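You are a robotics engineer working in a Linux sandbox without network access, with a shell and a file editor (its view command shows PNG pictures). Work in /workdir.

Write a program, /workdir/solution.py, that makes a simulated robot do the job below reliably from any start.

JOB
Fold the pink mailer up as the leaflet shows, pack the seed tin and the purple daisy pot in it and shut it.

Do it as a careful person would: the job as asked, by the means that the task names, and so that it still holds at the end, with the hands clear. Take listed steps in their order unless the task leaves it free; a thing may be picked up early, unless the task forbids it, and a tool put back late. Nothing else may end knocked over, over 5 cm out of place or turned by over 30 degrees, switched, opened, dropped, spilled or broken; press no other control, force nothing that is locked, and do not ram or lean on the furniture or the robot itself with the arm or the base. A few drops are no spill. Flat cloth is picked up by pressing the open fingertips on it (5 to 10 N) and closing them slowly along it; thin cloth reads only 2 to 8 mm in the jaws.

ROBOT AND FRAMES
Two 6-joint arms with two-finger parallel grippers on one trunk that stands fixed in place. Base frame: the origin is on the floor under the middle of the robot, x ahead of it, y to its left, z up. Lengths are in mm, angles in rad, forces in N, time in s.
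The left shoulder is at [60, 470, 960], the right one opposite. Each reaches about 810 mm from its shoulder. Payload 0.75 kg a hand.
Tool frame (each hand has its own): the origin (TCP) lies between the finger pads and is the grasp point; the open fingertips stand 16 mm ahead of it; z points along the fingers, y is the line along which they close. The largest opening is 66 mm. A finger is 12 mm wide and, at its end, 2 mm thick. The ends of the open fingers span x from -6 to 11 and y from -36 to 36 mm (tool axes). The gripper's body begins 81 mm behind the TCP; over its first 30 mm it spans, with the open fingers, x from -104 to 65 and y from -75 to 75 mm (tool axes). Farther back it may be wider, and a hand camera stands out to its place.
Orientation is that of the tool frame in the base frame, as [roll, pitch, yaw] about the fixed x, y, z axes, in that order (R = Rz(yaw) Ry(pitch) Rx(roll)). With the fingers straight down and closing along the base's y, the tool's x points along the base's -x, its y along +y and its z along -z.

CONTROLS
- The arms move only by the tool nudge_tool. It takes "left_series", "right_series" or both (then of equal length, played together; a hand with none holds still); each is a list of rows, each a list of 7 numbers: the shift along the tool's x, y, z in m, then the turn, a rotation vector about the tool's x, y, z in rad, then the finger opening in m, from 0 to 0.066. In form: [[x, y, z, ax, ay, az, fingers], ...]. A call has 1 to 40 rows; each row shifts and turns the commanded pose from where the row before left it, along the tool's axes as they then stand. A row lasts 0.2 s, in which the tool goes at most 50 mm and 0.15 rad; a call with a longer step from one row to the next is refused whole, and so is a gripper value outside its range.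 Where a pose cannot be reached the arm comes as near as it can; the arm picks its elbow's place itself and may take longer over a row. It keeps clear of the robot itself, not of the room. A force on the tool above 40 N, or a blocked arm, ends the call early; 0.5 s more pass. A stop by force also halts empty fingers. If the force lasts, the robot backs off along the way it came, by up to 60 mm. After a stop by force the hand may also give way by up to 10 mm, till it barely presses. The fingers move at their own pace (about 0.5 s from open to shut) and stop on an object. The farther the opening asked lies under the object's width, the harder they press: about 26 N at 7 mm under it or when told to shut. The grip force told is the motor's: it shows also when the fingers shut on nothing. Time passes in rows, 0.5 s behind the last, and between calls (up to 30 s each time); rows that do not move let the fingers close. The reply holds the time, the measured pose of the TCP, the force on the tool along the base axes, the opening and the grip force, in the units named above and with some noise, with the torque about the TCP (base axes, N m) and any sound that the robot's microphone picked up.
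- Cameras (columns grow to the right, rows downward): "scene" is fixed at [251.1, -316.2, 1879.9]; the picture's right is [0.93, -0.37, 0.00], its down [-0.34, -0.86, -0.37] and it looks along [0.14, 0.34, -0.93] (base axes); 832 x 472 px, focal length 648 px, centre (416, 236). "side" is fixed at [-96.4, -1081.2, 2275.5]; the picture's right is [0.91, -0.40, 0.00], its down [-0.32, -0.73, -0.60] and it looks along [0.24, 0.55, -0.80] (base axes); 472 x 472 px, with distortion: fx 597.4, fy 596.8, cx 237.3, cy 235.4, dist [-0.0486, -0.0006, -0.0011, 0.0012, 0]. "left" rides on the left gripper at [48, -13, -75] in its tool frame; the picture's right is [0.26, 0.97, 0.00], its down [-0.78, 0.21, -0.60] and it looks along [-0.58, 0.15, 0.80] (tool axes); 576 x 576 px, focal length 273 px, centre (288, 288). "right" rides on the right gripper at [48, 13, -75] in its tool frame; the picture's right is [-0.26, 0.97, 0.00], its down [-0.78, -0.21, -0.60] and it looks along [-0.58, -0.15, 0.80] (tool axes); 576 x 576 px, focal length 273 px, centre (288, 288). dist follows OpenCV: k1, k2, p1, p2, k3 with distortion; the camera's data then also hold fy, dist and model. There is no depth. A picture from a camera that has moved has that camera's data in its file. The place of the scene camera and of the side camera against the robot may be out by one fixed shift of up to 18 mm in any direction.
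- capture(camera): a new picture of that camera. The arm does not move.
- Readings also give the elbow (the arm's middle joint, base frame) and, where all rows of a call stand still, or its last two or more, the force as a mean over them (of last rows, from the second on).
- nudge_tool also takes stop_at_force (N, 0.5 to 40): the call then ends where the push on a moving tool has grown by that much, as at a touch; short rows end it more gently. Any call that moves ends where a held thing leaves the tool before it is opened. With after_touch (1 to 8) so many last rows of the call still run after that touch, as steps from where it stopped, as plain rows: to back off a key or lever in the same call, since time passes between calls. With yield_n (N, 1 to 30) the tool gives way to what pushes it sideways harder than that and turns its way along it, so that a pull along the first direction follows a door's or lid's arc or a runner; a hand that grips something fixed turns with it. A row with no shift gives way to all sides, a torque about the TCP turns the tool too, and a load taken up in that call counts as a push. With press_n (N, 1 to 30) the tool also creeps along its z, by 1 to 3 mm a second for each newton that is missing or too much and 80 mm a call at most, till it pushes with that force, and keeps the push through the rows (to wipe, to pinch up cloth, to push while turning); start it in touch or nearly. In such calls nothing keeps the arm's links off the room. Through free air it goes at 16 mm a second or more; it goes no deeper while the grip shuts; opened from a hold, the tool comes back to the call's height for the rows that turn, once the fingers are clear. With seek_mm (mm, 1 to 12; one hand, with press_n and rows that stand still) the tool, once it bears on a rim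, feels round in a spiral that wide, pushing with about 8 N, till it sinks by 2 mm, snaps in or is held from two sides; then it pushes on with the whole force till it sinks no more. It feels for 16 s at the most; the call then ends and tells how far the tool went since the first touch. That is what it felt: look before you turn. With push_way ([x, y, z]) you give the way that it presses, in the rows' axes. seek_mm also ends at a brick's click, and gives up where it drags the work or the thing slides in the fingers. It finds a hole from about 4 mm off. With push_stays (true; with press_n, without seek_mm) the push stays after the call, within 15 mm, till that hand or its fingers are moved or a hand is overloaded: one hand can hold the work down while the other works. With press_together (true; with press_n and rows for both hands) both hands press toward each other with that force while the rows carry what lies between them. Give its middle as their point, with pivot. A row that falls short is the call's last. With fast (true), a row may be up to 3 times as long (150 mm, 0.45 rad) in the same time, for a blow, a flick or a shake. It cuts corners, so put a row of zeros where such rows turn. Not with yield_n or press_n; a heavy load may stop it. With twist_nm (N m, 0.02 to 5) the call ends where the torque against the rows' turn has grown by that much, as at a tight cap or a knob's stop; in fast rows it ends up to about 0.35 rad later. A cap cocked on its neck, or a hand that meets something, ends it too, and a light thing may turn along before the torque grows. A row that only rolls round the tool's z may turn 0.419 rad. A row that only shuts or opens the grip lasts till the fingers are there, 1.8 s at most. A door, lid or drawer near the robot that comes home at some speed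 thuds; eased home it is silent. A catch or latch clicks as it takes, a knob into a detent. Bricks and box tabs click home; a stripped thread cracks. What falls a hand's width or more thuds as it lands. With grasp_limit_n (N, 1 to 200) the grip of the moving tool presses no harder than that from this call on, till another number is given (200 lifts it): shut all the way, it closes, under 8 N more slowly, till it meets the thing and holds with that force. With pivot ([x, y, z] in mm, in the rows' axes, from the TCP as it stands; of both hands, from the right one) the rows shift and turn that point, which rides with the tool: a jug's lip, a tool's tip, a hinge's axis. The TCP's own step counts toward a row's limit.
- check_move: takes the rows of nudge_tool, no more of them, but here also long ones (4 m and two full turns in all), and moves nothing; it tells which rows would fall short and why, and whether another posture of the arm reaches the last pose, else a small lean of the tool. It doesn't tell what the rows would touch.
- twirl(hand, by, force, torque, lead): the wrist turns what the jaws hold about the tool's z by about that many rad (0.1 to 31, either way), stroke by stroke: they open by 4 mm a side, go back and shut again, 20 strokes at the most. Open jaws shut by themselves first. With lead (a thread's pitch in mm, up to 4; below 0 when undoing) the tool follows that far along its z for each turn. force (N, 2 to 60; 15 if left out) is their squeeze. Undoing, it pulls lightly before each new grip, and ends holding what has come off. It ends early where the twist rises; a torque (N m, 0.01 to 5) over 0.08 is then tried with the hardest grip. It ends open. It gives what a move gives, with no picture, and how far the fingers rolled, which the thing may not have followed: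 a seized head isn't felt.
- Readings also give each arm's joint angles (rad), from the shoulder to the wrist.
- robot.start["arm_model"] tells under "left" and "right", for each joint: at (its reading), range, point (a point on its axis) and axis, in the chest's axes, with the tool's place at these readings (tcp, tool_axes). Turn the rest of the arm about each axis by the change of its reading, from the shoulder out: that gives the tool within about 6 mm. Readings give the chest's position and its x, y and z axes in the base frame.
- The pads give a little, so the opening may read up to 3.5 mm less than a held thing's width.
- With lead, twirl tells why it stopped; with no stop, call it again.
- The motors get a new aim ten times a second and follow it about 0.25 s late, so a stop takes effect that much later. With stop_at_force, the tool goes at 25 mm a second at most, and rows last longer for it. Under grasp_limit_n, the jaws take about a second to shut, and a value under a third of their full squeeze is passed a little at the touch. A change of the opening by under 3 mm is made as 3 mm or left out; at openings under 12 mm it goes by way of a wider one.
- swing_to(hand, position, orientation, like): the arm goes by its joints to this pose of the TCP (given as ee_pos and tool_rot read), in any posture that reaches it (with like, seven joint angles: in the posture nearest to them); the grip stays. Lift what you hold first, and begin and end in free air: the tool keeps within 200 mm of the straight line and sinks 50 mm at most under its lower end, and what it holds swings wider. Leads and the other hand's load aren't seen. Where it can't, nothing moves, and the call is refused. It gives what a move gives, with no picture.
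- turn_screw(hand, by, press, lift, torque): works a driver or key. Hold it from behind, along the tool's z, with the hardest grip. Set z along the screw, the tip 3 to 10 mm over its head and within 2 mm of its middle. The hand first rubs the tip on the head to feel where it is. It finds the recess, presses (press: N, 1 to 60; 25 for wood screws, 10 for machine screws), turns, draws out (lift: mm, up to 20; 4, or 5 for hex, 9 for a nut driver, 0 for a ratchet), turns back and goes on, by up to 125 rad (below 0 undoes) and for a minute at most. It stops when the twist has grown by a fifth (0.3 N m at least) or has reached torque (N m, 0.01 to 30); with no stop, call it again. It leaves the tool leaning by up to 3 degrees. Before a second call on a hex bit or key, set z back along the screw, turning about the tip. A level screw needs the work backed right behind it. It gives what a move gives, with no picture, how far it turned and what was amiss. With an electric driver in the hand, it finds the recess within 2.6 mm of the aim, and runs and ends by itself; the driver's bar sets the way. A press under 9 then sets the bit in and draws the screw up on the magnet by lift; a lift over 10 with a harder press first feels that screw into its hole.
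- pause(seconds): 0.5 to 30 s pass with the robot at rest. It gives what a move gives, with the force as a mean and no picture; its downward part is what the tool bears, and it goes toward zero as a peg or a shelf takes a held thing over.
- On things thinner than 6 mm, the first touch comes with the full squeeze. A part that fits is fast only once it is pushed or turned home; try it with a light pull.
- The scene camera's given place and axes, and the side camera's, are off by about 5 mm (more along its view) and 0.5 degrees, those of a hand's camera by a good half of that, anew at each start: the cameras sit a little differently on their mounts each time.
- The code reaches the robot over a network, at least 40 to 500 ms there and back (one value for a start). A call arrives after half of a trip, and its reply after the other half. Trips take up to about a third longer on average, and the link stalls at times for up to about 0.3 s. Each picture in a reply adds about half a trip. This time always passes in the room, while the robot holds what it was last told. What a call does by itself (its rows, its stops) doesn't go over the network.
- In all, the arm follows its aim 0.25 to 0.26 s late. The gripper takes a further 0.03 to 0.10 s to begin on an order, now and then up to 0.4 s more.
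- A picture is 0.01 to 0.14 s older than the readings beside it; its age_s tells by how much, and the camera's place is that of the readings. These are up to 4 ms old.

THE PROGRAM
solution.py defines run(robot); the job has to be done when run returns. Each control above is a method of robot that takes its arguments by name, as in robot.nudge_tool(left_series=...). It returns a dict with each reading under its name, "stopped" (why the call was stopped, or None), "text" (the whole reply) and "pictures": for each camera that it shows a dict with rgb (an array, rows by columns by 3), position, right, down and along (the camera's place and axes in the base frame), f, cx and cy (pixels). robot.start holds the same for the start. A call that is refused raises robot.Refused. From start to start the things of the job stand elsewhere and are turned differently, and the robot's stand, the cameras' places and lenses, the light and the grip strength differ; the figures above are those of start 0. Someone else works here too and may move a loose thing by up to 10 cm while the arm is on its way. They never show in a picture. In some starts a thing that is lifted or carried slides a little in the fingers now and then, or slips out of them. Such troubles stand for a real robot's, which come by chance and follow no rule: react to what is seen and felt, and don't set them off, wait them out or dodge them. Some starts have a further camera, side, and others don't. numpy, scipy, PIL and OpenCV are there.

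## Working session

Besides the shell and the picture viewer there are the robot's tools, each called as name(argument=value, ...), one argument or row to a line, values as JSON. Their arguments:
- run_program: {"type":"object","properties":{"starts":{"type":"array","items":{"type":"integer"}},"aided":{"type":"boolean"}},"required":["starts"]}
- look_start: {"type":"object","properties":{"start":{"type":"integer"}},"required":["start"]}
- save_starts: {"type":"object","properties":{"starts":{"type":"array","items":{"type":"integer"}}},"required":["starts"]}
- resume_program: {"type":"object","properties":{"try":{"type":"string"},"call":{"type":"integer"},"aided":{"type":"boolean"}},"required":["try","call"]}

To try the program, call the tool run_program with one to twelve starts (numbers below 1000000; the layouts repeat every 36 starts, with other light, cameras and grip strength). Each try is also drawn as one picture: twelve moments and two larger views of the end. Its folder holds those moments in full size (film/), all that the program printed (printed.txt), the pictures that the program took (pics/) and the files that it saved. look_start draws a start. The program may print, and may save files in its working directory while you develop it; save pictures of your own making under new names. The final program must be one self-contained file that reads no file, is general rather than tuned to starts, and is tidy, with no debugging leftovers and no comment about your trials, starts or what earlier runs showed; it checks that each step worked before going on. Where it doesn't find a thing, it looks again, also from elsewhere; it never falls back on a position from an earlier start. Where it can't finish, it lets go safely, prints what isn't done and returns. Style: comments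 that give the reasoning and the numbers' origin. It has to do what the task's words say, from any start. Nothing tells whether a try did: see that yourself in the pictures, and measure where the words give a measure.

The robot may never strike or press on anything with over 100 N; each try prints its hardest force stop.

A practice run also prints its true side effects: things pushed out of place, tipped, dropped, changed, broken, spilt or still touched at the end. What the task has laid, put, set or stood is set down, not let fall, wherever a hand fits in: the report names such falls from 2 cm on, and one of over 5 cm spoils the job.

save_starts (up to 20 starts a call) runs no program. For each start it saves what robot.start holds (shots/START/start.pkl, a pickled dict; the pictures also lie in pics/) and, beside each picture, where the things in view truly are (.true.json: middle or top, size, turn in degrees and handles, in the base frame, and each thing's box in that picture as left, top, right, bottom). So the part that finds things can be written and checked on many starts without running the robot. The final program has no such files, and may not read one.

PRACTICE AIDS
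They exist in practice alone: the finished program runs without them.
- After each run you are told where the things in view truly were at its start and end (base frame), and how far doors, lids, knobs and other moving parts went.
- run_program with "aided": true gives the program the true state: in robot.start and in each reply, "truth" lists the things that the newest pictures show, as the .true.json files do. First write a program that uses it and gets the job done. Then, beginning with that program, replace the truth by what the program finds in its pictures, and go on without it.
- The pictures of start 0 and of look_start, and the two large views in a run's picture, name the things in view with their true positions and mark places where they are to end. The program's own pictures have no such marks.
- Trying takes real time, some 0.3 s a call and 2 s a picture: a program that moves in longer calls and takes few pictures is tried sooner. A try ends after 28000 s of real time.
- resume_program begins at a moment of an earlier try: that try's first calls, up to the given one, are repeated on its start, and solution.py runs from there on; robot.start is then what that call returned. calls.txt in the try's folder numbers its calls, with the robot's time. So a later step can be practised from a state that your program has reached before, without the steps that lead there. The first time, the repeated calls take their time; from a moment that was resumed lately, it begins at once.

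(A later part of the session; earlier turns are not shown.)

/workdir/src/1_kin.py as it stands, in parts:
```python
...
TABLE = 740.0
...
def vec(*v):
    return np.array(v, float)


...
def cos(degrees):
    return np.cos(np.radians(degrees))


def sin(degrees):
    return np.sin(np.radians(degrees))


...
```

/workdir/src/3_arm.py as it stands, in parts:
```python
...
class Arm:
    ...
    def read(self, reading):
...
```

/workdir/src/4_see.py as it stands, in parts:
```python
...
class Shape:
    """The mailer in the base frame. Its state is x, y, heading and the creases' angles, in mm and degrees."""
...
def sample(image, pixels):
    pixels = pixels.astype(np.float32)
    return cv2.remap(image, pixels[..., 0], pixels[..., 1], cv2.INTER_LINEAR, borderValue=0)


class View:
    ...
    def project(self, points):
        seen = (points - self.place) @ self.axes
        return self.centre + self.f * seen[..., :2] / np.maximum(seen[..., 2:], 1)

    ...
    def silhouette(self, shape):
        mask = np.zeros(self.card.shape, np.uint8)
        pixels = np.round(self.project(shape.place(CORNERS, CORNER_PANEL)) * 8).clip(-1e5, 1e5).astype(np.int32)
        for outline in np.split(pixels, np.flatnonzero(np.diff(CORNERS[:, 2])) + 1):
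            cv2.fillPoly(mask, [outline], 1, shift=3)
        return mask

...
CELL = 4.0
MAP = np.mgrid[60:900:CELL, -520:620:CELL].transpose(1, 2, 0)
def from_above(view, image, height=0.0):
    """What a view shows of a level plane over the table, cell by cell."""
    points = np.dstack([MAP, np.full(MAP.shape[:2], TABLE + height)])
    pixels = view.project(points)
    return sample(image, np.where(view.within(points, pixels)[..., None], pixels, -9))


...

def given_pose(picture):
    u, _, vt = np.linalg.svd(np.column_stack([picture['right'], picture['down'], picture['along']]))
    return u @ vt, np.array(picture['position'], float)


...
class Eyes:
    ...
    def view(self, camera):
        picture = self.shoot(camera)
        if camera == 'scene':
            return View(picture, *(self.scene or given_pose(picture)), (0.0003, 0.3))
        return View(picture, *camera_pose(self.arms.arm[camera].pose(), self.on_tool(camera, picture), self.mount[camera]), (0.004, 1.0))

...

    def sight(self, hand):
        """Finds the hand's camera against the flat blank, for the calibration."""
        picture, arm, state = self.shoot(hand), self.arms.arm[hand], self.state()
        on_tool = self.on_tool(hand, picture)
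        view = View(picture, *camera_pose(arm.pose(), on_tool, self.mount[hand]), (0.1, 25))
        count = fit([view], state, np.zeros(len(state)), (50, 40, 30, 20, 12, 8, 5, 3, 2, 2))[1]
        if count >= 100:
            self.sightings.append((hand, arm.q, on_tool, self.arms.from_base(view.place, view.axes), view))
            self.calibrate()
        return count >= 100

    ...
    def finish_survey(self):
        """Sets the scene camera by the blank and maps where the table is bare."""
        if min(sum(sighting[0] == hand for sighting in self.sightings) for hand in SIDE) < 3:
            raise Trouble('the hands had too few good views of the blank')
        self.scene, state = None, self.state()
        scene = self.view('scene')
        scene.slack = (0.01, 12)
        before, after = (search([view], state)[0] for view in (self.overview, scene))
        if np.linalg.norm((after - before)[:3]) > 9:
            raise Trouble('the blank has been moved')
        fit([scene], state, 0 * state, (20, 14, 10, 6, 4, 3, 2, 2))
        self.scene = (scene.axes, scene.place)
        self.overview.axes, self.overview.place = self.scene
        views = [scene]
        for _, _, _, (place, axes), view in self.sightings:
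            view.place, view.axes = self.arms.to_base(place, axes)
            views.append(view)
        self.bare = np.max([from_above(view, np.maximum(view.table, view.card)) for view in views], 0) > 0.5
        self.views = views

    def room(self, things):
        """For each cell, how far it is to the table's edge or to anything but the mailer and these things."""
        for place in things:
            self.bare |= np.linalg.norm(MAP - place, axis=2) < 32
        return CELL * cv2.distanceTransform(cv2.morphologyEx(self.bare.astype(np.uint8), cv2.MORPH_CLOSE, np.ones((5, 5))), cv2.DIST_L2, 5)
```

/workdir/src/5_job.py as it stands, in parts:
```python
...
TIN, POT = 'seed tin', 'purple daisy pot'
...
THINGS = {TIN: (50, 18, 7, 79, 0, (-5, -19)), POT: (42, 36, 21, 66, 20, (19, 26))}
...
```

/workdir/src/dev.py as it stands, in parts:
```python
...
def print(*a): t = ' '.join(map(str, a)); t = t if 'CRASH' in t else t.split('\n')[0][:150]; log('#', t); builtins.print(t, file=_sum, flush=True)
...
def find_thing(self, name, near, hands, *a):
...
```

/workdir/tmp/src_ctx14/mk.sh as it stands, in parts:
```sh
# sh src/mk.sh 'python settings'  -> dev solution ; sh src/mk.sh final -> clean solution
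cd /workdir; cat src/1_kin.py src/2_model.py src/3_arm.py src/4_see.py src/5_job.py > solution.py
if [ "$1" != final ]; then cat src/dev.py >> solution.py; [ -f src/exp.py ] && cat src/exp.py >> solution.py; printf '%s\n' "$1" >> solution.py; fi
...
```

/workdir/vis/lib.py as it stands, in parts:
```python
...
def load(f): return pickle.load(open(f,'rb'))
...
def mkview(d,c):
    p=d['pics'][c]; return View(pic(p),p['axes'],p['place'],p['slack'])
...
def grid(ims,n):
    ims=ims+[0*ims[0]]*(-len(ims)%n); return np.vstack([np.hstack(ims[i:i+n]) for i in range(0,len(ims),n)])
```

View /workdir/tmp/a.png

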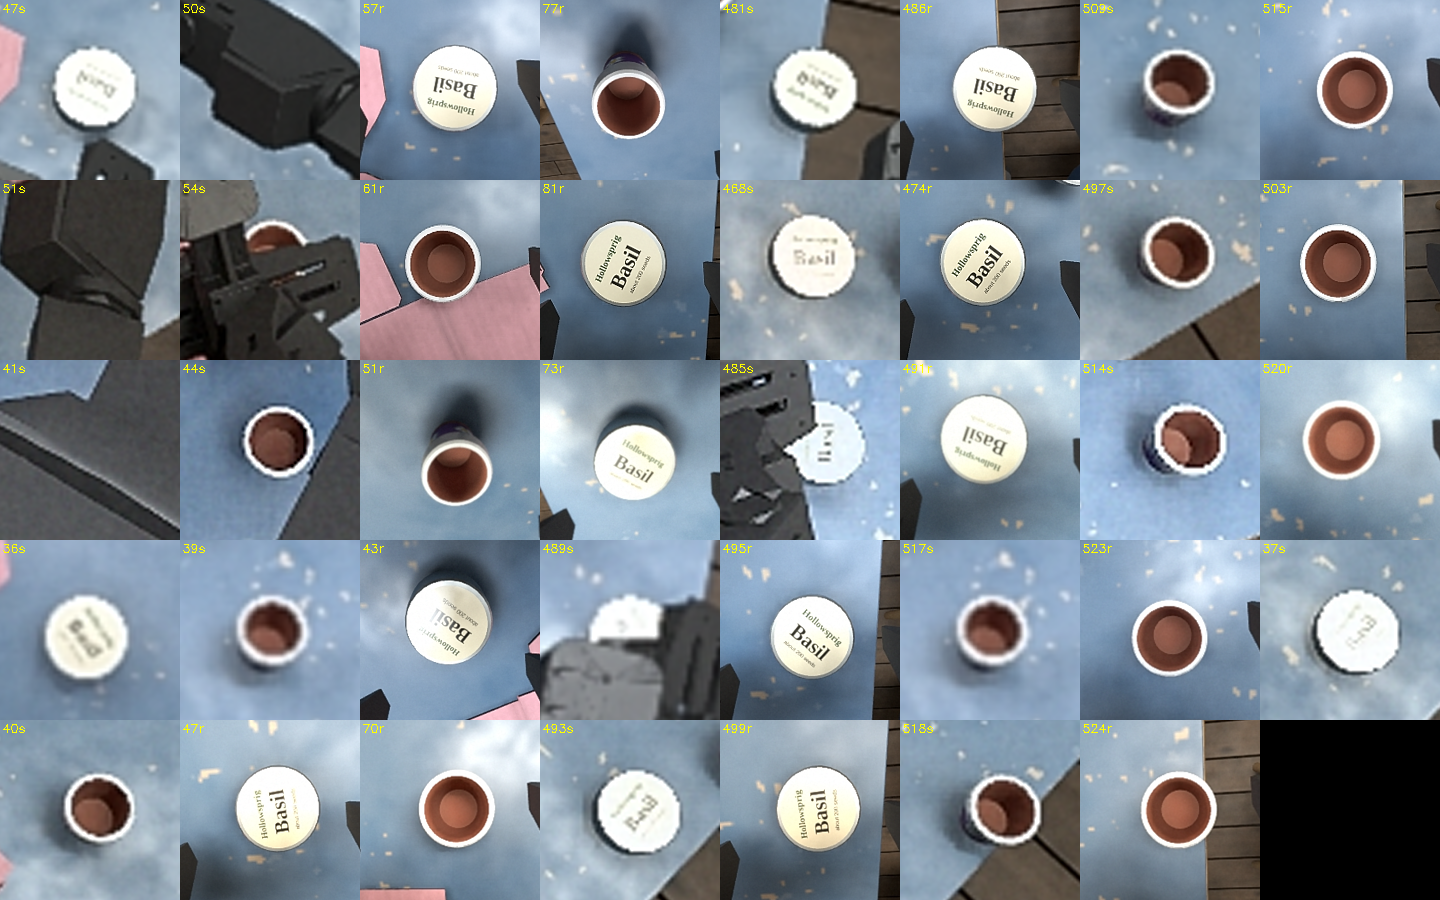

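```bash
cd /workdir; grep THING runs/072_start61/out.txt | cut -c1-100; cat > vis/m.py <<'E'
exec(open('/workdir/vis/lib.py').read())
ims=[]
for run in sys.argv[1:]:
    bare=load(f'/workdir/runs/{run}/map.pkl')['bare']; D=[load(f) for f in sorted(glob.glob(f'/workdir/runs/{run}/look*.pkl'))[:30]]; d=[x for x in D if x['kind']=='thing'][0]; v=mkview(d,'scene')
    im=from_above(v,v.rgb).clip(0,255).astype('u1')[...,::-1].copy(); im=cv2.resize(im,None,fx=2,fy=2); c,_=cv2.findContours(cv2.resize(bare.astype('u1'),None,fx=2,fy=2,interpolation=0),cv2.RETR_LIST,cv2.CHAIN_APPROX_NONE); cv2.drawContours(im,c,-1,(0,255,0),1)
    ims.append(im[::-1,::-1])
cv2.imwrite('/workdir/tmp/a.png',grid(ims,2))
E
python3 vis/m.py 072_start61 072_start75
```

```text
47 THING seed tin [494.  -2.] [494.0, -2.0, 749.0]
50 THING purple daisy pot [ 359. -140.] [359.0, -140.0, 758.0]
51 THING seed tin [494.  -2.] [494.0, -2.0, 749.0]
57 THING seed tin [494.  -2.] [494.0, -2.0, 749.0]
73 THING seed tin [ 576. -196.] [576.0, -196.0, 749.0]
74 THING purple daisy pot [ 359. -140.] [359.0, -140.0, 758.0]
77 THING purple daisy pot [ 359. -140.] [359.0, -140.0, 758.0]
93 THING purple daisy pot [ 622. -114.] [622.0, -114.0, 758.0]
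481 THING seed tin [ 576. -196.] [576.0, -196.0, 749.0]
486 THING seed tin [ 576. -196.] [576.0, -196.0, 749.0]
509 THING purple daisy pot [ 622. -114.] [622.0, -114.0, 758.0]
515 THING purple daisy pot [ 622. -114.] [622.0, -114.0, 758.0]
```

View /workdir/tmp/a.png

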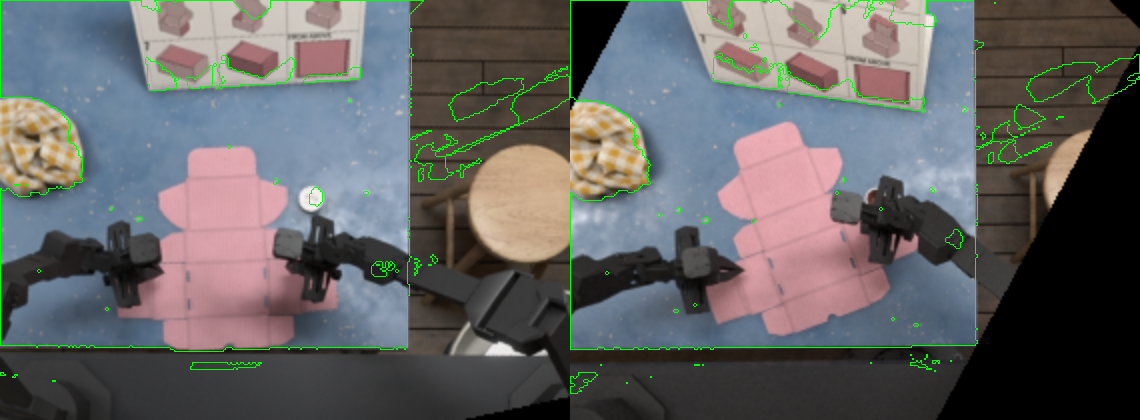

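```bash
cd /workdir; python3 - <<'E'
f='src/4_see.py'; s=open(f).read()
def sub(a,b):
    global s; assert s.count(a)==1,a; s=s.replace(a,b)
sub('''def given_pose(picture):''','''def find_disc(view, radius, height, hollow):
    """Both things show from above as a pale round rim: the pot round its terracotta inside, the tin as a
    full disc. Returns the best such place, and the share of its rim that is a step in brightness."""
    r, g, b = view.rgb.transpose(2, 0, 1)
    clay = (r - g > 0.25 * r + 2) & (g - b > 0.03 * r)
    filling = (clay if hollow else (g > 100) & (abs(r - g) < 0.1 * g) & (b - r < 0.1 * b)).astype(np.float32)
    ring = np.array([(cos(a), sin(a), 0) for a in range(0, 360, 10)])

    def steps(centres):
        pixels = [view.project(centres[:, None] + ring * (radius + d)) for d in (-1.8, 2.2)]
        inner, outer = (sample(view.shade, p) for p in pixels)
        return np.tanh((inner - outer) / 0.15).mean(1)

    # Flecks and glare on the table are pale too, so a dozen of the fullest places are tried.
    fullness = cv2.blur(from_above(view, filling, height), (7, 7)) * (abs(MAP - (460, -40)) < (280, 400)).all(2)
    peaks = np.argwhere((fullness >= cv2.dilate(fullness, np.ones((7, 7)))) & (fullness > 0.5))
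    best, tried = (None, 0), []
    for place in MAP[tuple(peaks[np.argsort(-fullness[tuple(peaks.T)])].T)]:
        if len(tried) < 12 and all(np.linalg.norm(place - other) > 14 for other in tried):
            tried.append(place)
            centres = vec(*place, TABLE + height) + np.mgrid[-14:15, -14:15, :1].reshape(3, -1).T
            share = steps(centres)
            if share.max() > best[1]:
                best = (centres[share > share.max() - 0.03, :2].mean(0), share.max())
    return best


def given_pose(picture):''')
sub('''    def sight(self, hand):''','''    def find_thing(self, name, hands):
        """Where a thing stands, by the first of these hands' cameras or else the scene's that shows it well; or None."""
        diameter, height = THINGS[name][:2]
        for camera in (*hands, 'scene'):
            place, share = find_disc(self.view(camera), diameter / 2, height, name == POT)
            if share > 0.62:
                return place

    def sight(self, hand):''')
sub('''        self.bare = np.max([from_above(view, np.maximum(view.table, view.card)) for view in views], 0) > 0.5
        self.views = views
''','''        votes = sum(from_above(view, 2 * view.table + np.minimum(view.evidence, 0)) for view in views)
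        self.bare = (votes > 0.5) | (from_above(scene, scene.silhouette(Shape(state)).astype(np.float32)) > 0)
''')
sub('''        return CELL * cv2.distanceTransform(cv2.morphologyEx(self.bare.astype(np.uint8), cv2.MORPH_CLOSE, np.ones((5, 5))), cv2.DIST_L2, 5)''',
'''        solid = cv2.morphologyEx(self.bare.astype(np.uint8), cv2.MORPH_OPEN, np.ones((3, 3)))
        return CELL * cv2.distanceTransform(cv2.morphologyEx(solid, cv2.MORPH_CLOSE, np.ones((5, 5))), cv2.DIST_L2, 5)''')
open(f,'w').write(s)
E
cat > vis/tt.py <<'E'
exec(open('/workdir/vis/lib.py').read())
R={}; t0=time.process_time(); k=0
for run in sys.argv[1:]:
    for f in sorted(glob.glob(f'/workdir/runs/{run}/look*.pkl')):
        d=load(f)
        if not(d['kind'] in('thing','sight') or (d['kind']=='look' and d['what'][:4]=='pack' and len(d['free'])==2)): continue
        for c in d['pics']:
            v=mkview(d,c)
            for name,(r,h,ho) in {'seed tin':(25,18,False),'purple daisy pot':(21,36,True)}.items():
                if name not in d['things']: continue
                p,s=find_disc(v,r,h,ho); k+=1; e=99 if p is None else np.linalg.norm(p-d['things'][name]['centre'][:2])
                R.setdefault((name[-3:],d['kind'],c),[]).append((s,e))
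                if s>.5 and e>12: print('FALSE',run,d['n'],c,name,'%.2f'%s,p,d['things'][name]['centre'])
                if s<.65 and d['kind']=='thing' and c=='right' and d['name']==name and d['what'][:4]!='find': print('MISS',run,d['n'],d['what'],'%.2f %.0f'%(s,e))
                if s<.65 and d['kind']=='look' and c=='scene' and d['things'][name]['centre'][0]<440: print('MISSBOX',run,d['n'],name,'%.2f %.0f'%(s,e))
for key in sorted(R):
    a=np.array(R[key]); g=a[:,1]<12; print(key,len(a),'true',np.histogram(a[g,0],[0,.4,.5,.6,.7,.8,.9,1.01])[0],'false',np.histogram(a[~g,0],[0,.2,.3,.4,.5,.6,1.01])[0],'err %.1f'%(np.median(a[g,1]) if g.any() else 0))
print((time.process_time()-t0)/k)
E
python3 vis/tt.py 072_start61 072_start75 072_start88 071_start43 071_start48 071_start54 071_start57 070_start33 070_start14 070_start7 070_start18 072_start50 | cut -c1-150
```

```text
FALSE 072_start61 7 left purple daisy pot 0.59 [ 399.4 -222. ] [359.0, -140.0, 758.0]
FALSE 072_start61 13 left purple daisy pot 0.64 [ 342.4 -198.5] [359.0, -140.0, 758.0]
FALSE 072_start61 16 left seed tin 0.56 [739. 306.] [494.0, -2.0, 749.0]
FALSE 072_start61 16 left purple daisy pot 0.59 [ 352.6 -292.4] [359.0, -140.0, 758.0]
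FALSE 072_start61 18 left purple daisy pot 0.51 [ 469.7 -372. ] [359.0, -140.0, 758.0]
FALSE 072_start61 29 right seed tin 0.53 [722.8 289.7] [494.0, -2.0, 749.0]
FALSE 072_start61 47 left purple daisy pot 0.52 [217.8  15.8] [359.0, -140.0, 758.0]
FALSE 072_start61 50 left purple daisy pot 0.54 [218.   16.5] [359.0, -140.0, 758.0]
FALSE 072_start61 57 scene seed tin 0.67 [ 206.4 -394. ] [494.0, -2.0, 749.0]
FALSE 072_start61 77 scene seed tin 0.54 [ 204.6 -435.6] [576.0, -196.0, 749.0]
MISS 072_start61 77 move the purple daisy pot aside 0.19 411
FALSE 072_start61 93 right seed tin 0.52 [732.   87.5] [576.0, -196.0, 749.0]
FALSE 072_start61 480 left purple daisy pot 0.59 [ 396.6 -268.7] [622.0, -114.0, 758.0]
FALSE 072_start61 480 right seed tin 0.90 [ 643.3 -104.3] [576.0, -196.0, 749.0]
MISSBOX 072_start61 508 seed tin 0.44 440
FALSE 072_start61 508 left purple daisy pot 0.59 [ 397.4 -276.3] [622.0, -114.0, 758.0]
FALSE 072_start61 508 right seed tin 0.83 [ 642.5 -103.5] [386.0, 4.0, 752.0]
MISSBOX 072_start61 537 seed tin 0.47 361
FALSE 072_start61 537 left purple daisy pot 0.56 [ 398.1 -277.4] [407.0, 49.0, 761.0]
FALSE 072_start75 7 left seed tin 0.95 [ 393.5 -142.2] [412.0, -144.0, 749.0]
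FALSE 072_start75 7 left purple daisy pot 0.52 [ 445.3 -250.1] [489.0, -4.0, 758.0]
FALSE 072_start75 9 left seed tin 0.51 [ 587.5 -295.5] [412.0, -144.0, 749.0]
FALSE 072_start75 9 left purple daisy pot 0.97 [477. -11.] [489.0, -4.0, 758.0]
FALSE 072_start75 13 left seed tin 0.50 [ 180.1 -140.4] [412.0, -144.0, 749.0]
FALSE 072_start75 13 left purple daisy pot 0.54 [ 362.  -233.5] [489.0, -4.0, 758.0]
FALSE 072_start75 16 left purple daisy pot 0.57 [ 370.4 -309.6] [489.0, -4.0, 758.0]
FALSE 072_start75 18 left purple daisy pot 0.57 [ 438.4 -400.9] [489.0, -4.0, 758.0]
FALSE 072_start75 21 right seed tin 0.58 [695.5  54.5] [412.0, -144.0, 749.0]
FALSE 072_start75 21 right purple daisy pot 1.00 [481.2 -13.4] [489.0, -4.0, 758.0]
FALSE 072_start75 51 scene seed tin 0.52 [713.4  62.8] [412.0, -144.0, 749.0]
FALSE 072_start75 54 scene seed tin 0.51 [713.4  62.8] [412.0, -144.0, 749.0]
FALSE 072_start75 55 scene seed tin 0.52 [713.4  62.8] [412.0, -144.0, 749.0]
FALSE 072_start75 61 right seed tin 0.59 [ 404. -153.] [412.0, -144.0, 749.0]
FALSE 072_start75 81 scene seed tin 0.51 [713.5  63. ] [412.0, -144.0, 749.0]
FALSE 072_start75 95 scene seed tin 0.53 [713.5  62.5] [562.0, -120.0, 749.0]
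FALSE 072_start75 467 left purple daisy pot 0.55 [ 405.8 -266.7] [625.0, -159.0, 758.0]
FALSE 072_start75 474 scene seed tin 0.52 [713.5  62.5] [562.0, -120.0, 749.0]
FALSE 072_start75 496 right seed tin 0.53 [712.5  74.8] [381.0, -3.0, 752.0]
FALSE 072_start75 525 left purple daisy pot 0.60 [ 406.7 -283.4] [402.0, 42.0, 761.0]
FALSE 072_start75 525 right seed tin 0.52 [719.2  77.8] [381.0, -3.0, 752.0]
FALSE 072_start88 7 left seed tin 0.89 [ 270.6 -264.8] [280.0, -279.0, 749.0]
FALSE 072_start88 7 left purple daisy pot 0.57 [ 343.1 -348.4] [309.0, -193.0, 758.0]
FALSE 072_start88 11 left seed tin 0.99 [ 292.4 -269.7] [280.0, -279.0, 749.0]
FALSE 072_start88 11 left purple daisy pot 0.90 [ 320.5 -184.5] [309.0, -193.0, 758.0]
FALSE 072_start88 13 left seed tin 0.50 [617.4  52.8] [280.0, -279.0, 749.0]
FALSE 072_start88 13 left purple daisy pot 0.50 [ 225.7 -412.1] [309.0, -193.0, 758.0]
FALSE 072_start88 15 left seed tin 0.92 [ 291. -271.] [280.0, -279.0, 749.0]
FALSE 072_start88 15 left purple daisy pot 0.75 [ 320. -186.] [309.0, -193.0, 758.0]
FALSE 072_start88 18 right seed tin 0.51 [734.4 139.3] [280.0, -279.0, 749.0]
FALSE 072_start88 20 right seed tin 0.58 [722.9 -47.6] [280.0, -279.0, 749.0]
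FALSE 072_start88 26 right seed tin 0.54 [587.5 176.3] [280.0, -279.0, 749.0]
FALSE 072_start88 41 right seed tin 0.51 [586.5 -23.8] [280.0, -279.0, 749.0]
FALSE 072_start88 44 right seed tin 0.52 [586.7 -22.7] [280.0, -279.0, 749.0]
MISSBOX 072_start88 513 seed tin 0.42 421
FALSE 072_start88 513 right seed tin 0.50 [645.6  78.3] [382.0, -8.0, 752.0]
MISSBOX 072_start88 542 seed tin 0.42 333
FALSE 072_start88 542 left purple daisy pot 0.55 [ 365.  -319.3] [408.0, 37.0, 761.0]
FALSE 072_start88 542 right seed tin 0.53 [644.4  74.4] [382.0, -8.0, 752.0]
FALSE 071_start43 7 left seed tin 0.92 [303.5 -99.5] [313.0, -127.0, 749.0]
FALSE 071_start43 7 left purple daisy pot 0.62 [ 412.2 -270.8] [637.0, -179.0, 758.0]
FALSE 071_start43 11 left seed tin 0.82 [ 652. -194.] [313.0, -127.0, 749.0]
FALSE 071_start43 13 left purple daisy pot 0.67 [ 436.  -271.9] [637.0, -179.0, 758.0]
FALSE 071_start43 16 left purple daisy pot 0.63 [ 225.6 -358.2] [637.0, -179.0, 758.0]
FALSE 071_start43 18 left seed tin 0.67 [ 202.1 -305.5] [313.0, -127.0, 749.0]
FALSE 071_start43 18 left purple daisy pot 0.52 [ 463.3 -443.9] [637.0, -179.0, 758.0]
FALSE 071_start43 21 right seed tin 0.57 [685.8 137.6] [313.0, -127.0, 749.0]
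FALSE 071_start43 23 right seed tin 0.56 [689.7  37.7] [313.0, -127.0, 749.0]
FALSE 071_start43 25 right seed tin 0.51 [ 280. -118.] [313.0, -127.0, 749.0]
FALSE 071_start43 31 right seed tin 0.52 [670.2 260.2] [313.0, -127.0, 749.0]
FALSE 071_start43 43 scene seed tin 0.58 [ 211.2 -389. ] [313.0, -127.0, 749.0]
FALSE 071_start43 43 right seed tin 0.55 [ 669.8 -111. ] [313.0, -127.0, 749.0]
MISS 071_start43 43 move the seed tin aside 0.55 357
FALSE 071_start43 43 right purple daisy pot 0.56 [ 556.3 -383.2] [637.0, -179.0, 758.0]
FALSE 071_start43 59 scene seed tin 0.64 [ 191.7 -382.6] [557.0, -257.0, 749.0]
FALSE 071_start43 488 scene seed tin 0.62 [ 191.9 -382.3] [557.0, -257.0, 749.0]
FALSE 071_start43 488 left seed tin 0.53 [ 270.8 -279.1] [557.0, -257.0, 749.0]
FALSE 071_start43 488 right seed tin 0.56 [685.6  90.4] [557.0, -257.0, 749.0]
FALSE 071_start43 489 scene seed tin 0.62 [ 191.9 -382.1] [557.0, -257.0, 749.0]
FALSE 071_start43 495 scene seed tin 0.63 [ 191.5 -381.6] [557.0, -257.0, 749.0]
FALSE 071_start43 516 scene seed tin 0.55 [ 192.2 -386.2] [396.0, -3.0, 752.0]
MISSBOX 071_start43 516 seed tin 0.55 434
FALSE 071_start43 516 right seed tin 0.58 [685.9  90.8] [396.0, -3.0, 752.0]
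FALSE 071_start43 517 scene seed tin 0.63 [ 191.7 -382.1] [396.0, -3.0, 752.0]
FALSE 071_start43 523 scene seed tin 0.63 [ 191.3 -381.9] [396.0, -3.0, 752.0]
FALSE 071_start43 523 right seed tin 0.54 [ 744.5 -108. ] [396.0, -3.0, 752.0]
FALSE 071_start43 545 scene seed tin 0.63 [ 191.7 -382.1] [396.0, -3.0, 752.0]
MISSBOX 071_start43 545 seed tin 0.63 431
FALSE 071_start43 545 left purple daisy pot 0.61 [ 408.  -322.3] [417.0, 40.0, 761.0]
FALSE 071_start43 545 right seed tin 0.55 [684.6  92.4] [396.0, -3.0, 752.0]
FALSE 071_start48 7 left purple daisy pot 0.57 [ 433.5 -325.7] [452.0, -187.0, 758.0]
FALSE 071_start48 9 left seed tin 0.57 [713.1 102.9] [578.0, -105.0, 749.0]
FALSE 071_start48 13 left purple daisy pot 0.63 [ 317.7 -336.2] [452.0, -187.0, 758.0]
FALSE 071_start48 15 left purple daisy pot 0.57 [ 273. -423.] [452.0, -187.0, 758.0]
FALSE 071_start48 22 right seed tin 0.53 [709.9 250.2] [578.0, -105.0, 749.0]
MISS 071_start48 66 move the purple daisy pot aside 0.00 99
FALSE 071_start48 474 left seed tin 0.67 [ 260.8 -269.7] [554.0, -257.0, 749.0]
FALSE 071_start48 474 left purple daisy pot 0.59 [ 403.  -285.7] [652.0, -256.0, 758.0]
FALSE 071_start48 474 right seed tin 0.58 [736.6 158.2] [554.0, -257.0, 749.0]
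FALSE 071_start48 501 left purple daisy pot 0.57 [ 350.7 -306.2] [652.0, -256.0, 758.0]
FALSE 071_start48 501 right seed tin 0.57 [736.9 160.8] [381.0, 6.0, 752.0]
FALSE 071_start48 528 left purple daisy pot 0.55 [ 403.8 -295.8] [409.0, 50.0, 761.0]
FALSE 071_start54 7 left purple daisy pot 0.55 [ 335.4 -394.3] [469.0, -247.0, 758.0]
FALSE 071_start54 9 left seed tin 0.54 [590.6  83.6] [274.0, -280.0, 749.0]
FALSE 071_start54 13 left purple daisy pot 0.51 [ 264.5 -450. ] [469.0, -247.0, 758.0]
FALSE 071_start54 15 left seed tin 0.54 [590.4  78.9] [274.0, -280.0, 749.0]
FALSE 071_start54 18 right seed tin 0.56 [562.4 -47.1] [274.0, -280.0, 749.0]
FALSE 071_start54 26 right seed tin 0.52 [739.9  65.2] [274.0, -280.0, 749.0]
FALSE 071_start54 470 right seed tin 0.60 [611.7 -42.7] [555.0, -258.0, 749.0]
MISSBOX 071_start54 499 seed tin 0.36 404
FALSE 071_start54 499 left purple daisy pot 0.54 [ 374.  -320.8] [644.0, -280.0, 758.0]
FALSE 071_start54 499 right seed tin 0.60 [611.7 -42.3] [389.0, -1.0, 752.0]
MISSBOX 071_start54 528 seed tin 0.37 404
MISSBOX 071_start54 528 purple daisy pot 0.00 99
FALSE 071_start54 528 right seed tin 0.60 [611.  -42.6] [389.0, -1.0, 752.0]
FALSE 071_start57 7 left seed tin 0.94 [ 440.6 -123. ] [460.0, -129.0, 749.0]
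FALSE 071_start57 7 left purple daisy pot 0.53 [ 179.6 -290.8] [611.0, -109.0, 758.0]
FALSE 071_start57 13 left purple daisy pot 0.65 [ 370.6 -292.5] [611.0, -109.0, 758.0]
FALSE 071_start57 16 left purple daisy pot 0.60 [ 377.5 -383.9] [611.0, -109.0, 758.0]
FALSE 071_start57 18 left purple daisy pot 0.55 [ 380.  -434.1] [611.0, -109.0, 758.0]
FALSE 071_start57 60 scene seed tin 0.56 [ 545.  -187.6] [560.0, -206.0, 749.0]
FALSE 071_start57 444 scene seed tin 0.55 [ 522.9 -187.3] [560.0, -206.0, 749.0]
FALSE 071_start57 444 left purple daisy pot 0.61 [ 369.  -267.1] [611.0, -109.0, 758.0]
FALSE 071_start57 445 scene seed tin 0.58 [ 523.  -187.5] [560.0, -206.0, 749.0]
FALSE 071_start57 450 scene seed tin 0.59 [ 537.1 -188.7] [560.0, -206.0, 749.0]
FALSE 071_start57 468 left purple daisy pot 0.61 [ 424.1 -289.5] [611.0, -109.0, 758.0]
FALSE 071_start57 468 right seed tin 0.50 [721.5 -52. ] [396.0, 4.0, 752.0]
FALSE 071_start57 475 right seed tin 0.58 [721.  -63.7] [396.0, 4.0, 752.0]
FALSE 071_start57 497 left purple daisy pot 0.63 [ 424.6 -293.8] [414.0, 51.0, 761.0]
FALSE 070_start33 7 left seed tin 0.94 [ 563.3 -122.4] [549.0, -132.0, 749.0]
FALSE 070_start33 7 left purple daisy pot 0.62 [ 510.9 -180.6] [509.0, -26.0, 758.0]
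FALSE 070_start33 9 left seed tin 0.99 [ 562.5 -129.5] [549.0, -132.0, 749.0]
FALSE 070_start33 13 left purple daisy pot 0.51 [ 454.  -173.5] [509.0, -26.0, 758.0]
FALSE 070_start33 15 left purple daisy pot 0.64 [ 413.4 -270.4] [509.0, -26.0, 758.0]
FALSE 070_start33 17 left purple daisy pot 0.58 [ 529.7 -331.7] [509.0, -26.0, 758.0]
FALSE 070_start33 20 right seed tin 0.63 [739.4 183.2] [549.0, -132.0, 749.0]
FALSE 070_start33 30 right seed tin 0.54 [714.6 316.4] [549.0, -132.0, 749.0]
FALSE 070_start33 37 left seed tin 0.53 [ 232.9 -315.6] [549.0, -132.0, 749.0]
FALSE 070_start33 40 left seed tin 0.53 [ 217.9 -358.6] [549.0, -132.0, 749.0]
FALSE 070_start33 86 scene seed tin 0.51 [ 554.4 -337.8] [580.0, -157.0, 749.0]
FALSE 070_start33 492 left purple daisy pot 0.62 [ 395.9 -275.1] [659.0, -183.0, 758.0]
FALSE 070_start33 517 left purple daisy pot 0.60 [ 396.8 -282.6] [659.0, -183.0, 758.0]
FALSE 070_start33 517 right seed tin 0.59 [745.7 106.6] [381.0, 8.0, 752.0]
FALSE 070_start33 524 right seed tin 0.53 [ 487.7 -312.3] [381.0, 8.0, 752.0]
FALSE 070_start33 542 left purple daisy pot 0.62 [ 397.2 -279.3] [402.0, 56.0, 761.0]
FALSE 070_start33 542 right seed tin 0.58 [745.2 106.6] [381.0, 8.0, 752.0]
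FALSE 070_start14 7 left purple daisy pot 0.58 [ 366.  -305.5] [490.0, -187.0, 758.0]
FALSE 070_start14 9 left seed tin 0.55 [622.7 119.4] [320.0, -174.0, 749.0]
FALSE 070_start14 13 left purple daisy pot 0.65 [ 370.5 -312.2] [490.0, -187.0, 758.0]
FALSE 070_start14 15 left purple daisy pot 0.53 [ 326.  -409.5] [490.0, -187.0, 758.0]
FALSE 070_start14 17 left seed tin 0.54 [611.5 118.4] [320.0, -174.0, 749.0]
FALSE 070_start14 17 left purple daisy pot 0.53 [ 384.2 -445.7] [490.0, -187.0, 758.0]
FALSE 070_start14 20 right seed tin 0.61 [612.2 125.6] [320.0, -174.0, 749.0]
FALSE 070_start14 22 right seed tin 0.53 [614.1   5.7] [320.0, -174.0, 749.0]
FALSE 070_start14 24 right seed tin 0.53 [626. 344.] [320.0, -174.0, 749.0]
FALSE 070_start14 28 right seed tin 0.50 [628.5 266.4] [320.0, -174.0, 749.0]
FALSE 070_start14 30 right seed tin 0.63 [620.5 151. ] [320.0, -174.0, 749.0]
FALSE 070_start14 35 left seed tin 0.54 [ 722.3 -375.2] [320.0, -174.0, 749.0]
FALSE 070_start14 38 left seed tin 0.54 [ 720.4 -371.5] [320.0, -174.0, 749.0]
FALSE 070_start14 61 right seed tin 0.54 [661.7 -11.1] [320.0, -174.0, 749.0]
FALSE 070_start14 62 scene purple daisy pot 0.75 [ 650.8 -192.6] [645.0, -204.0, 758.0]
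FALSE 070_start14 68 scene purple daisy pot 0.97 [ 652.5 -193. ] [645.0, -204.0, 758.0]
FALSE 070_start14 68 right seed tin 0.54 [591.  -11.5] [320.0, -174.0, 749.0]
MISS 070_start14 68 move the seed tin aside 0.54 316
FALSE 070_start14 505 scene purple daisy pot 0.97 [ 653. -193.] [645.0, -204.0, 758.0]
FALSE 070_start14 505 left seed tin 0.60 [ 612.5 -198. ] [561.0, -210.0, 749.0]
FALSE 070_start14 505 left purple daisy pot 0.63 [ 391.1 -269.4] [645.0, -204.0, 758.0]
FALSE 070_start14 506 scene purple daisy pot 0.97 [ 652.5 -193. ] [645.0, -204.0, 758.0]
FALSE 070_start14 512 scene purple daisy pot 0.97 [ 653. -193.] [645.0, -204.0, 758.0]
FALSE 070_start14 512 right seed tin 0.55 [ 353.2 -349.6] [514.0, -140.0, 749.0]
MISS 070_start14 512 pack the seed tin 0.55 264
FALSE 070_start14 518 scene purple daisy pot 0.76 [ 653.  -193.5] [645.0, -204.0, 758.0]
MISSBOX 070_start14 536 seed tin 0.41 420
FALSE 070_start14 536 scene purple daisy pot 0.97 [ 652.5 -193. ] [645.0, -204.0, 758.0]
MISSBOX 070_start14 551 seed tin 0.41 409
FALSE 070_start14 551 scene purple daisy pot 0.97 [ 652.5 -193. ] [645.0, -204.0, 758.0]
FALSE 070_start14 552 scene purple daisy pot 0.97 [ 652.5 -193. ] [645.0, -204.0, 758.0]
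FALSE 070_start14 558 scene purple daisy pot 0.72 [ 651.5 -193. ] [645.0, -204.0, 758.0]
FALSE 070_start14 558 right seed tin 0.55 [647.7 -13. ] [393.0, -13.0, 752.0]
MISSBOX 070_start14 573 seed tin 0.41 412
FALSE 070_start14 573 left purple daisy pot 0.55 [ 392.7 -290. ] [409.0, 38.0, 761.0]
FALSE 070_start7 7 left seed tin 0.55 [ 284.8 -274.6] [313.0, -127.0, 749.0]
FALSE 070_start7 7 left purple daisy pot 0.62 [ 482.8 -303.8] [637.0, -179.0, 758.0]
FALSE 070_start7 13 left purple daisy pot 0.67 [ 437.4 -281.9] [637.0, -179.0, 758.0]
FALSE 070_start7 16 left purple daisy pot 0.54 [ 442.  -386.5] [637.0, -179.0, 758.0]
FALSE 070_start7 18 left seed tin 0.67 [ 226.5 -358.2] [313.0, -127.0, 749.0]
FALSE 070_start7 18 left purple daisy pot 0.57 [ 450.9 -418.6] [637.0, -179.0, 758.0]
FALSE 070_start7 21 right seed tin 0.60 [695.   32.5] [313.0, -127.0, 749.0]
FALSE 070_start7 23 right seed tin 0.59 [670.9 264.8] [313.0, -127.0, 749.0]
FALSE 070_start7 25 right seed tin 0.58 [670. 262.] [313.0, -127.0, 749.0]
FALSE 070_start7 31 right seed tin 0.56 [690.  36.] [313.0, -127.0, 749.0]
FALSE 070_start7 39 scene seed tin 0.58 [ 294.3 -378.6] [313.0, -127.0, 749.0]
FALSE 070_start7 40 scene seed tin 0.57 [ 298.7 -382.9] [313.0, -127.0, 749.0]
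FALSE 070_start7 46 scene seed tin 0.62 [ 237.9 -350.1] [313.0, -127.0, 749.0]
FALSE 070_start7 46 scene purple daisy pot 0.51 [ 474. -342.] [637.0, -179.0, 758.0]
FALSE 070_start7 46 right purple daisy pot 0.61 [ 556.1 -387.3] [637.0, -179.0, 758.0]
FALSE 070_start7 61 scene seed tin 0.56 [ 299.2 -383.1] [557.0, -252.0, 749.0]
FALSE 070_start7 61 right purple daisy pot 0.51 [ 722.  -328.5] [637.0, -179.0, 758.0]
FALSE 070_start18 7 left seed tin 0.91 [ 262.  -289.5] [274.0, -280.0, 749.0]
FALSE 070_start18 7 left purple daisy pot 0.61 [ 330.6 -415.6] [469.0, -247.0, 758.0]
FALSE 070_start18 9 left seed tin 0.64 [590.3  82.7] [274.0, -280.0, 749.0]
FALSE 070_start18 18 right seed tin 0.55 [563.3 -46.3] [274.0, -280.0, 749.0]
FALSE 070_start18 20 right seed tin 0.51 [ 722.1 -130.6] [274.0, -280.0, 749.0]
FALSE 070_start18 20 right purple daisy pot 0.53 [ 682.  -349.5] [469.0, -247.0, 758.0]
FALSE 070_start18 26 right seed tin 0.54 [733.8 249.4] [274.0, -280.0, 749.0]
MISS 070_start18 64 move the seed tin aside 0.46 287
FALSE 072_start50 7 left purple daisy pot 0.57 [ 418.9 -349.8] [490.0, -187.0, 758.0]
FALSE 072_start50 9 left seed tin 0.54 [618.1 368.9] [320.0, -174.0, 749.0]
FALSE 072_start50 13 left purple daisy pot 0.67 [ 367.  -291.3] [490.0, -187.0, 758.0]
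FALSE 072_start50 15 left purple daisy pot 0.61 [ 324.9 -388.7] [490.0, -187.0, 758.0]
FALSE 072_start50 17 left seed tin 0.54 [612.2 122.9] [320.0, -174.0, 749.0]
FALSE 072_start50 17 left purple daisy pot 0.57 [ 445.2 -449.7] [490.0, -187.0, 758.0]
FALSE 072_start50 22 right seed tin 0.53 [613.6   6.1] [320.0, -174.0, 749.0]
FALSE 072_start50 28 right seed tin 0.58 [631.2 280. ] [320.0, -174.0, 749.0]
FALSE 072_start50 30 right seed tin 0.59 [621.6 149.8] [320.0, -174.0, 749.0]
FALSE 072_start50 48 right seed tin 0.69 [578.   20.8] [320.0, -174.0, 749.0]
FALSE 072_start50 51 right seed tin 0.69 [578.4  22. ] [320.0, -174.0, 749.0]
FALSE 072_start50 58 right seed tin 0.54 [ 259.5 -355.7] [320.0, -174.0, 749.0]
FALSE 072_start50 74 right seed tin 0.59 [653.5 -10.2] [320.0, -174.0, 749.0]
FALSE 072_start50 81 scene purple daisy pot 0.96 [ 656. -191.] [647.0, -202.0, 758.0]
FALSE 072_start50 81 right seed tin 0.64 [589. -11.] [320.0, -174.0, 749.0]
MISS 072_start50 81 move the seed tin aside 0.64 315
('pot', 'look', 'left') 28 true [0 0 0 0 0 0 0] false [ 0  0  1  8 12  7] err 0.0
('pot', 'look', 'right') 28 true [ 0  0  0  0  0  0 13] false [14  0  1  0  0  0] err 4.6
('pot', 'look', 'scene') 28 true [ 0  0  0  2  0  4 16] false [3 0 0 0 0 3] err 4.8
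('pot', 'sight', 'left') 69 true [ 0  0  1  1  0  5 17] false [ 1  0  0  1 26 17] err 6.2
('pot', 'sight', 'right') 69 true [ 1  1  2  1  1  3 18] false [38  1  0  1  1  1] err 4.6
('pot', 'thing', 'left') 24 true [1 0 1 1 0 0 0] false [3 5 8 3 2 0] err 4.9
('pot', 'thing', 'right') 88 true [ 0  1  0  2  0  5 50] false [18  6  1  2  2  1] err 5.3
('pot', 'thing', 'scene') 129 true [ 4  0  1 10  2 15 38] false [44  0  4  2  1  8] err 4.3
('tin', 'look', 'left') 28 true [ 0  0  0  1  1  2 15] false [0 0 0 6 1 2] err 6.4
('tin', 'look', 'right') 28 true [0 0 1 1 0 0 1] false [ 0  0  1  7 14  3] err 5.9
('tin', 'look', 'scene') 28 true [ 0  0  0  0  0  0 11] false [ 0  0  3 10  2  2] err 3.4
('tin', 'sight', 'left') 69 true [ 0  0  0  0  3  2 17] false [ 0  1  4 17 12 13] err 7.0
('tin', 'sight', 'right') 69 true [ 0  0  1  0  0  2 14] false [ 4  1  3 15 25  4] err 3.4
('tin', 'thing', 'left') 24 true [0 0 0 0 0 1 6] false [ 0  0  1 12  4  0] err 5.0
('tin', 'thing', 'right') 88 true [ 0  0  1  4  2  2 42] false [ 1  0  7 12 14  3] err 5.0
('tin', 'thing', 'scene') 129 true [ 0  0  0  0  0  0 30] false [ 0  1 28 48 15  7] err 4.0
0.025897596435205183
```

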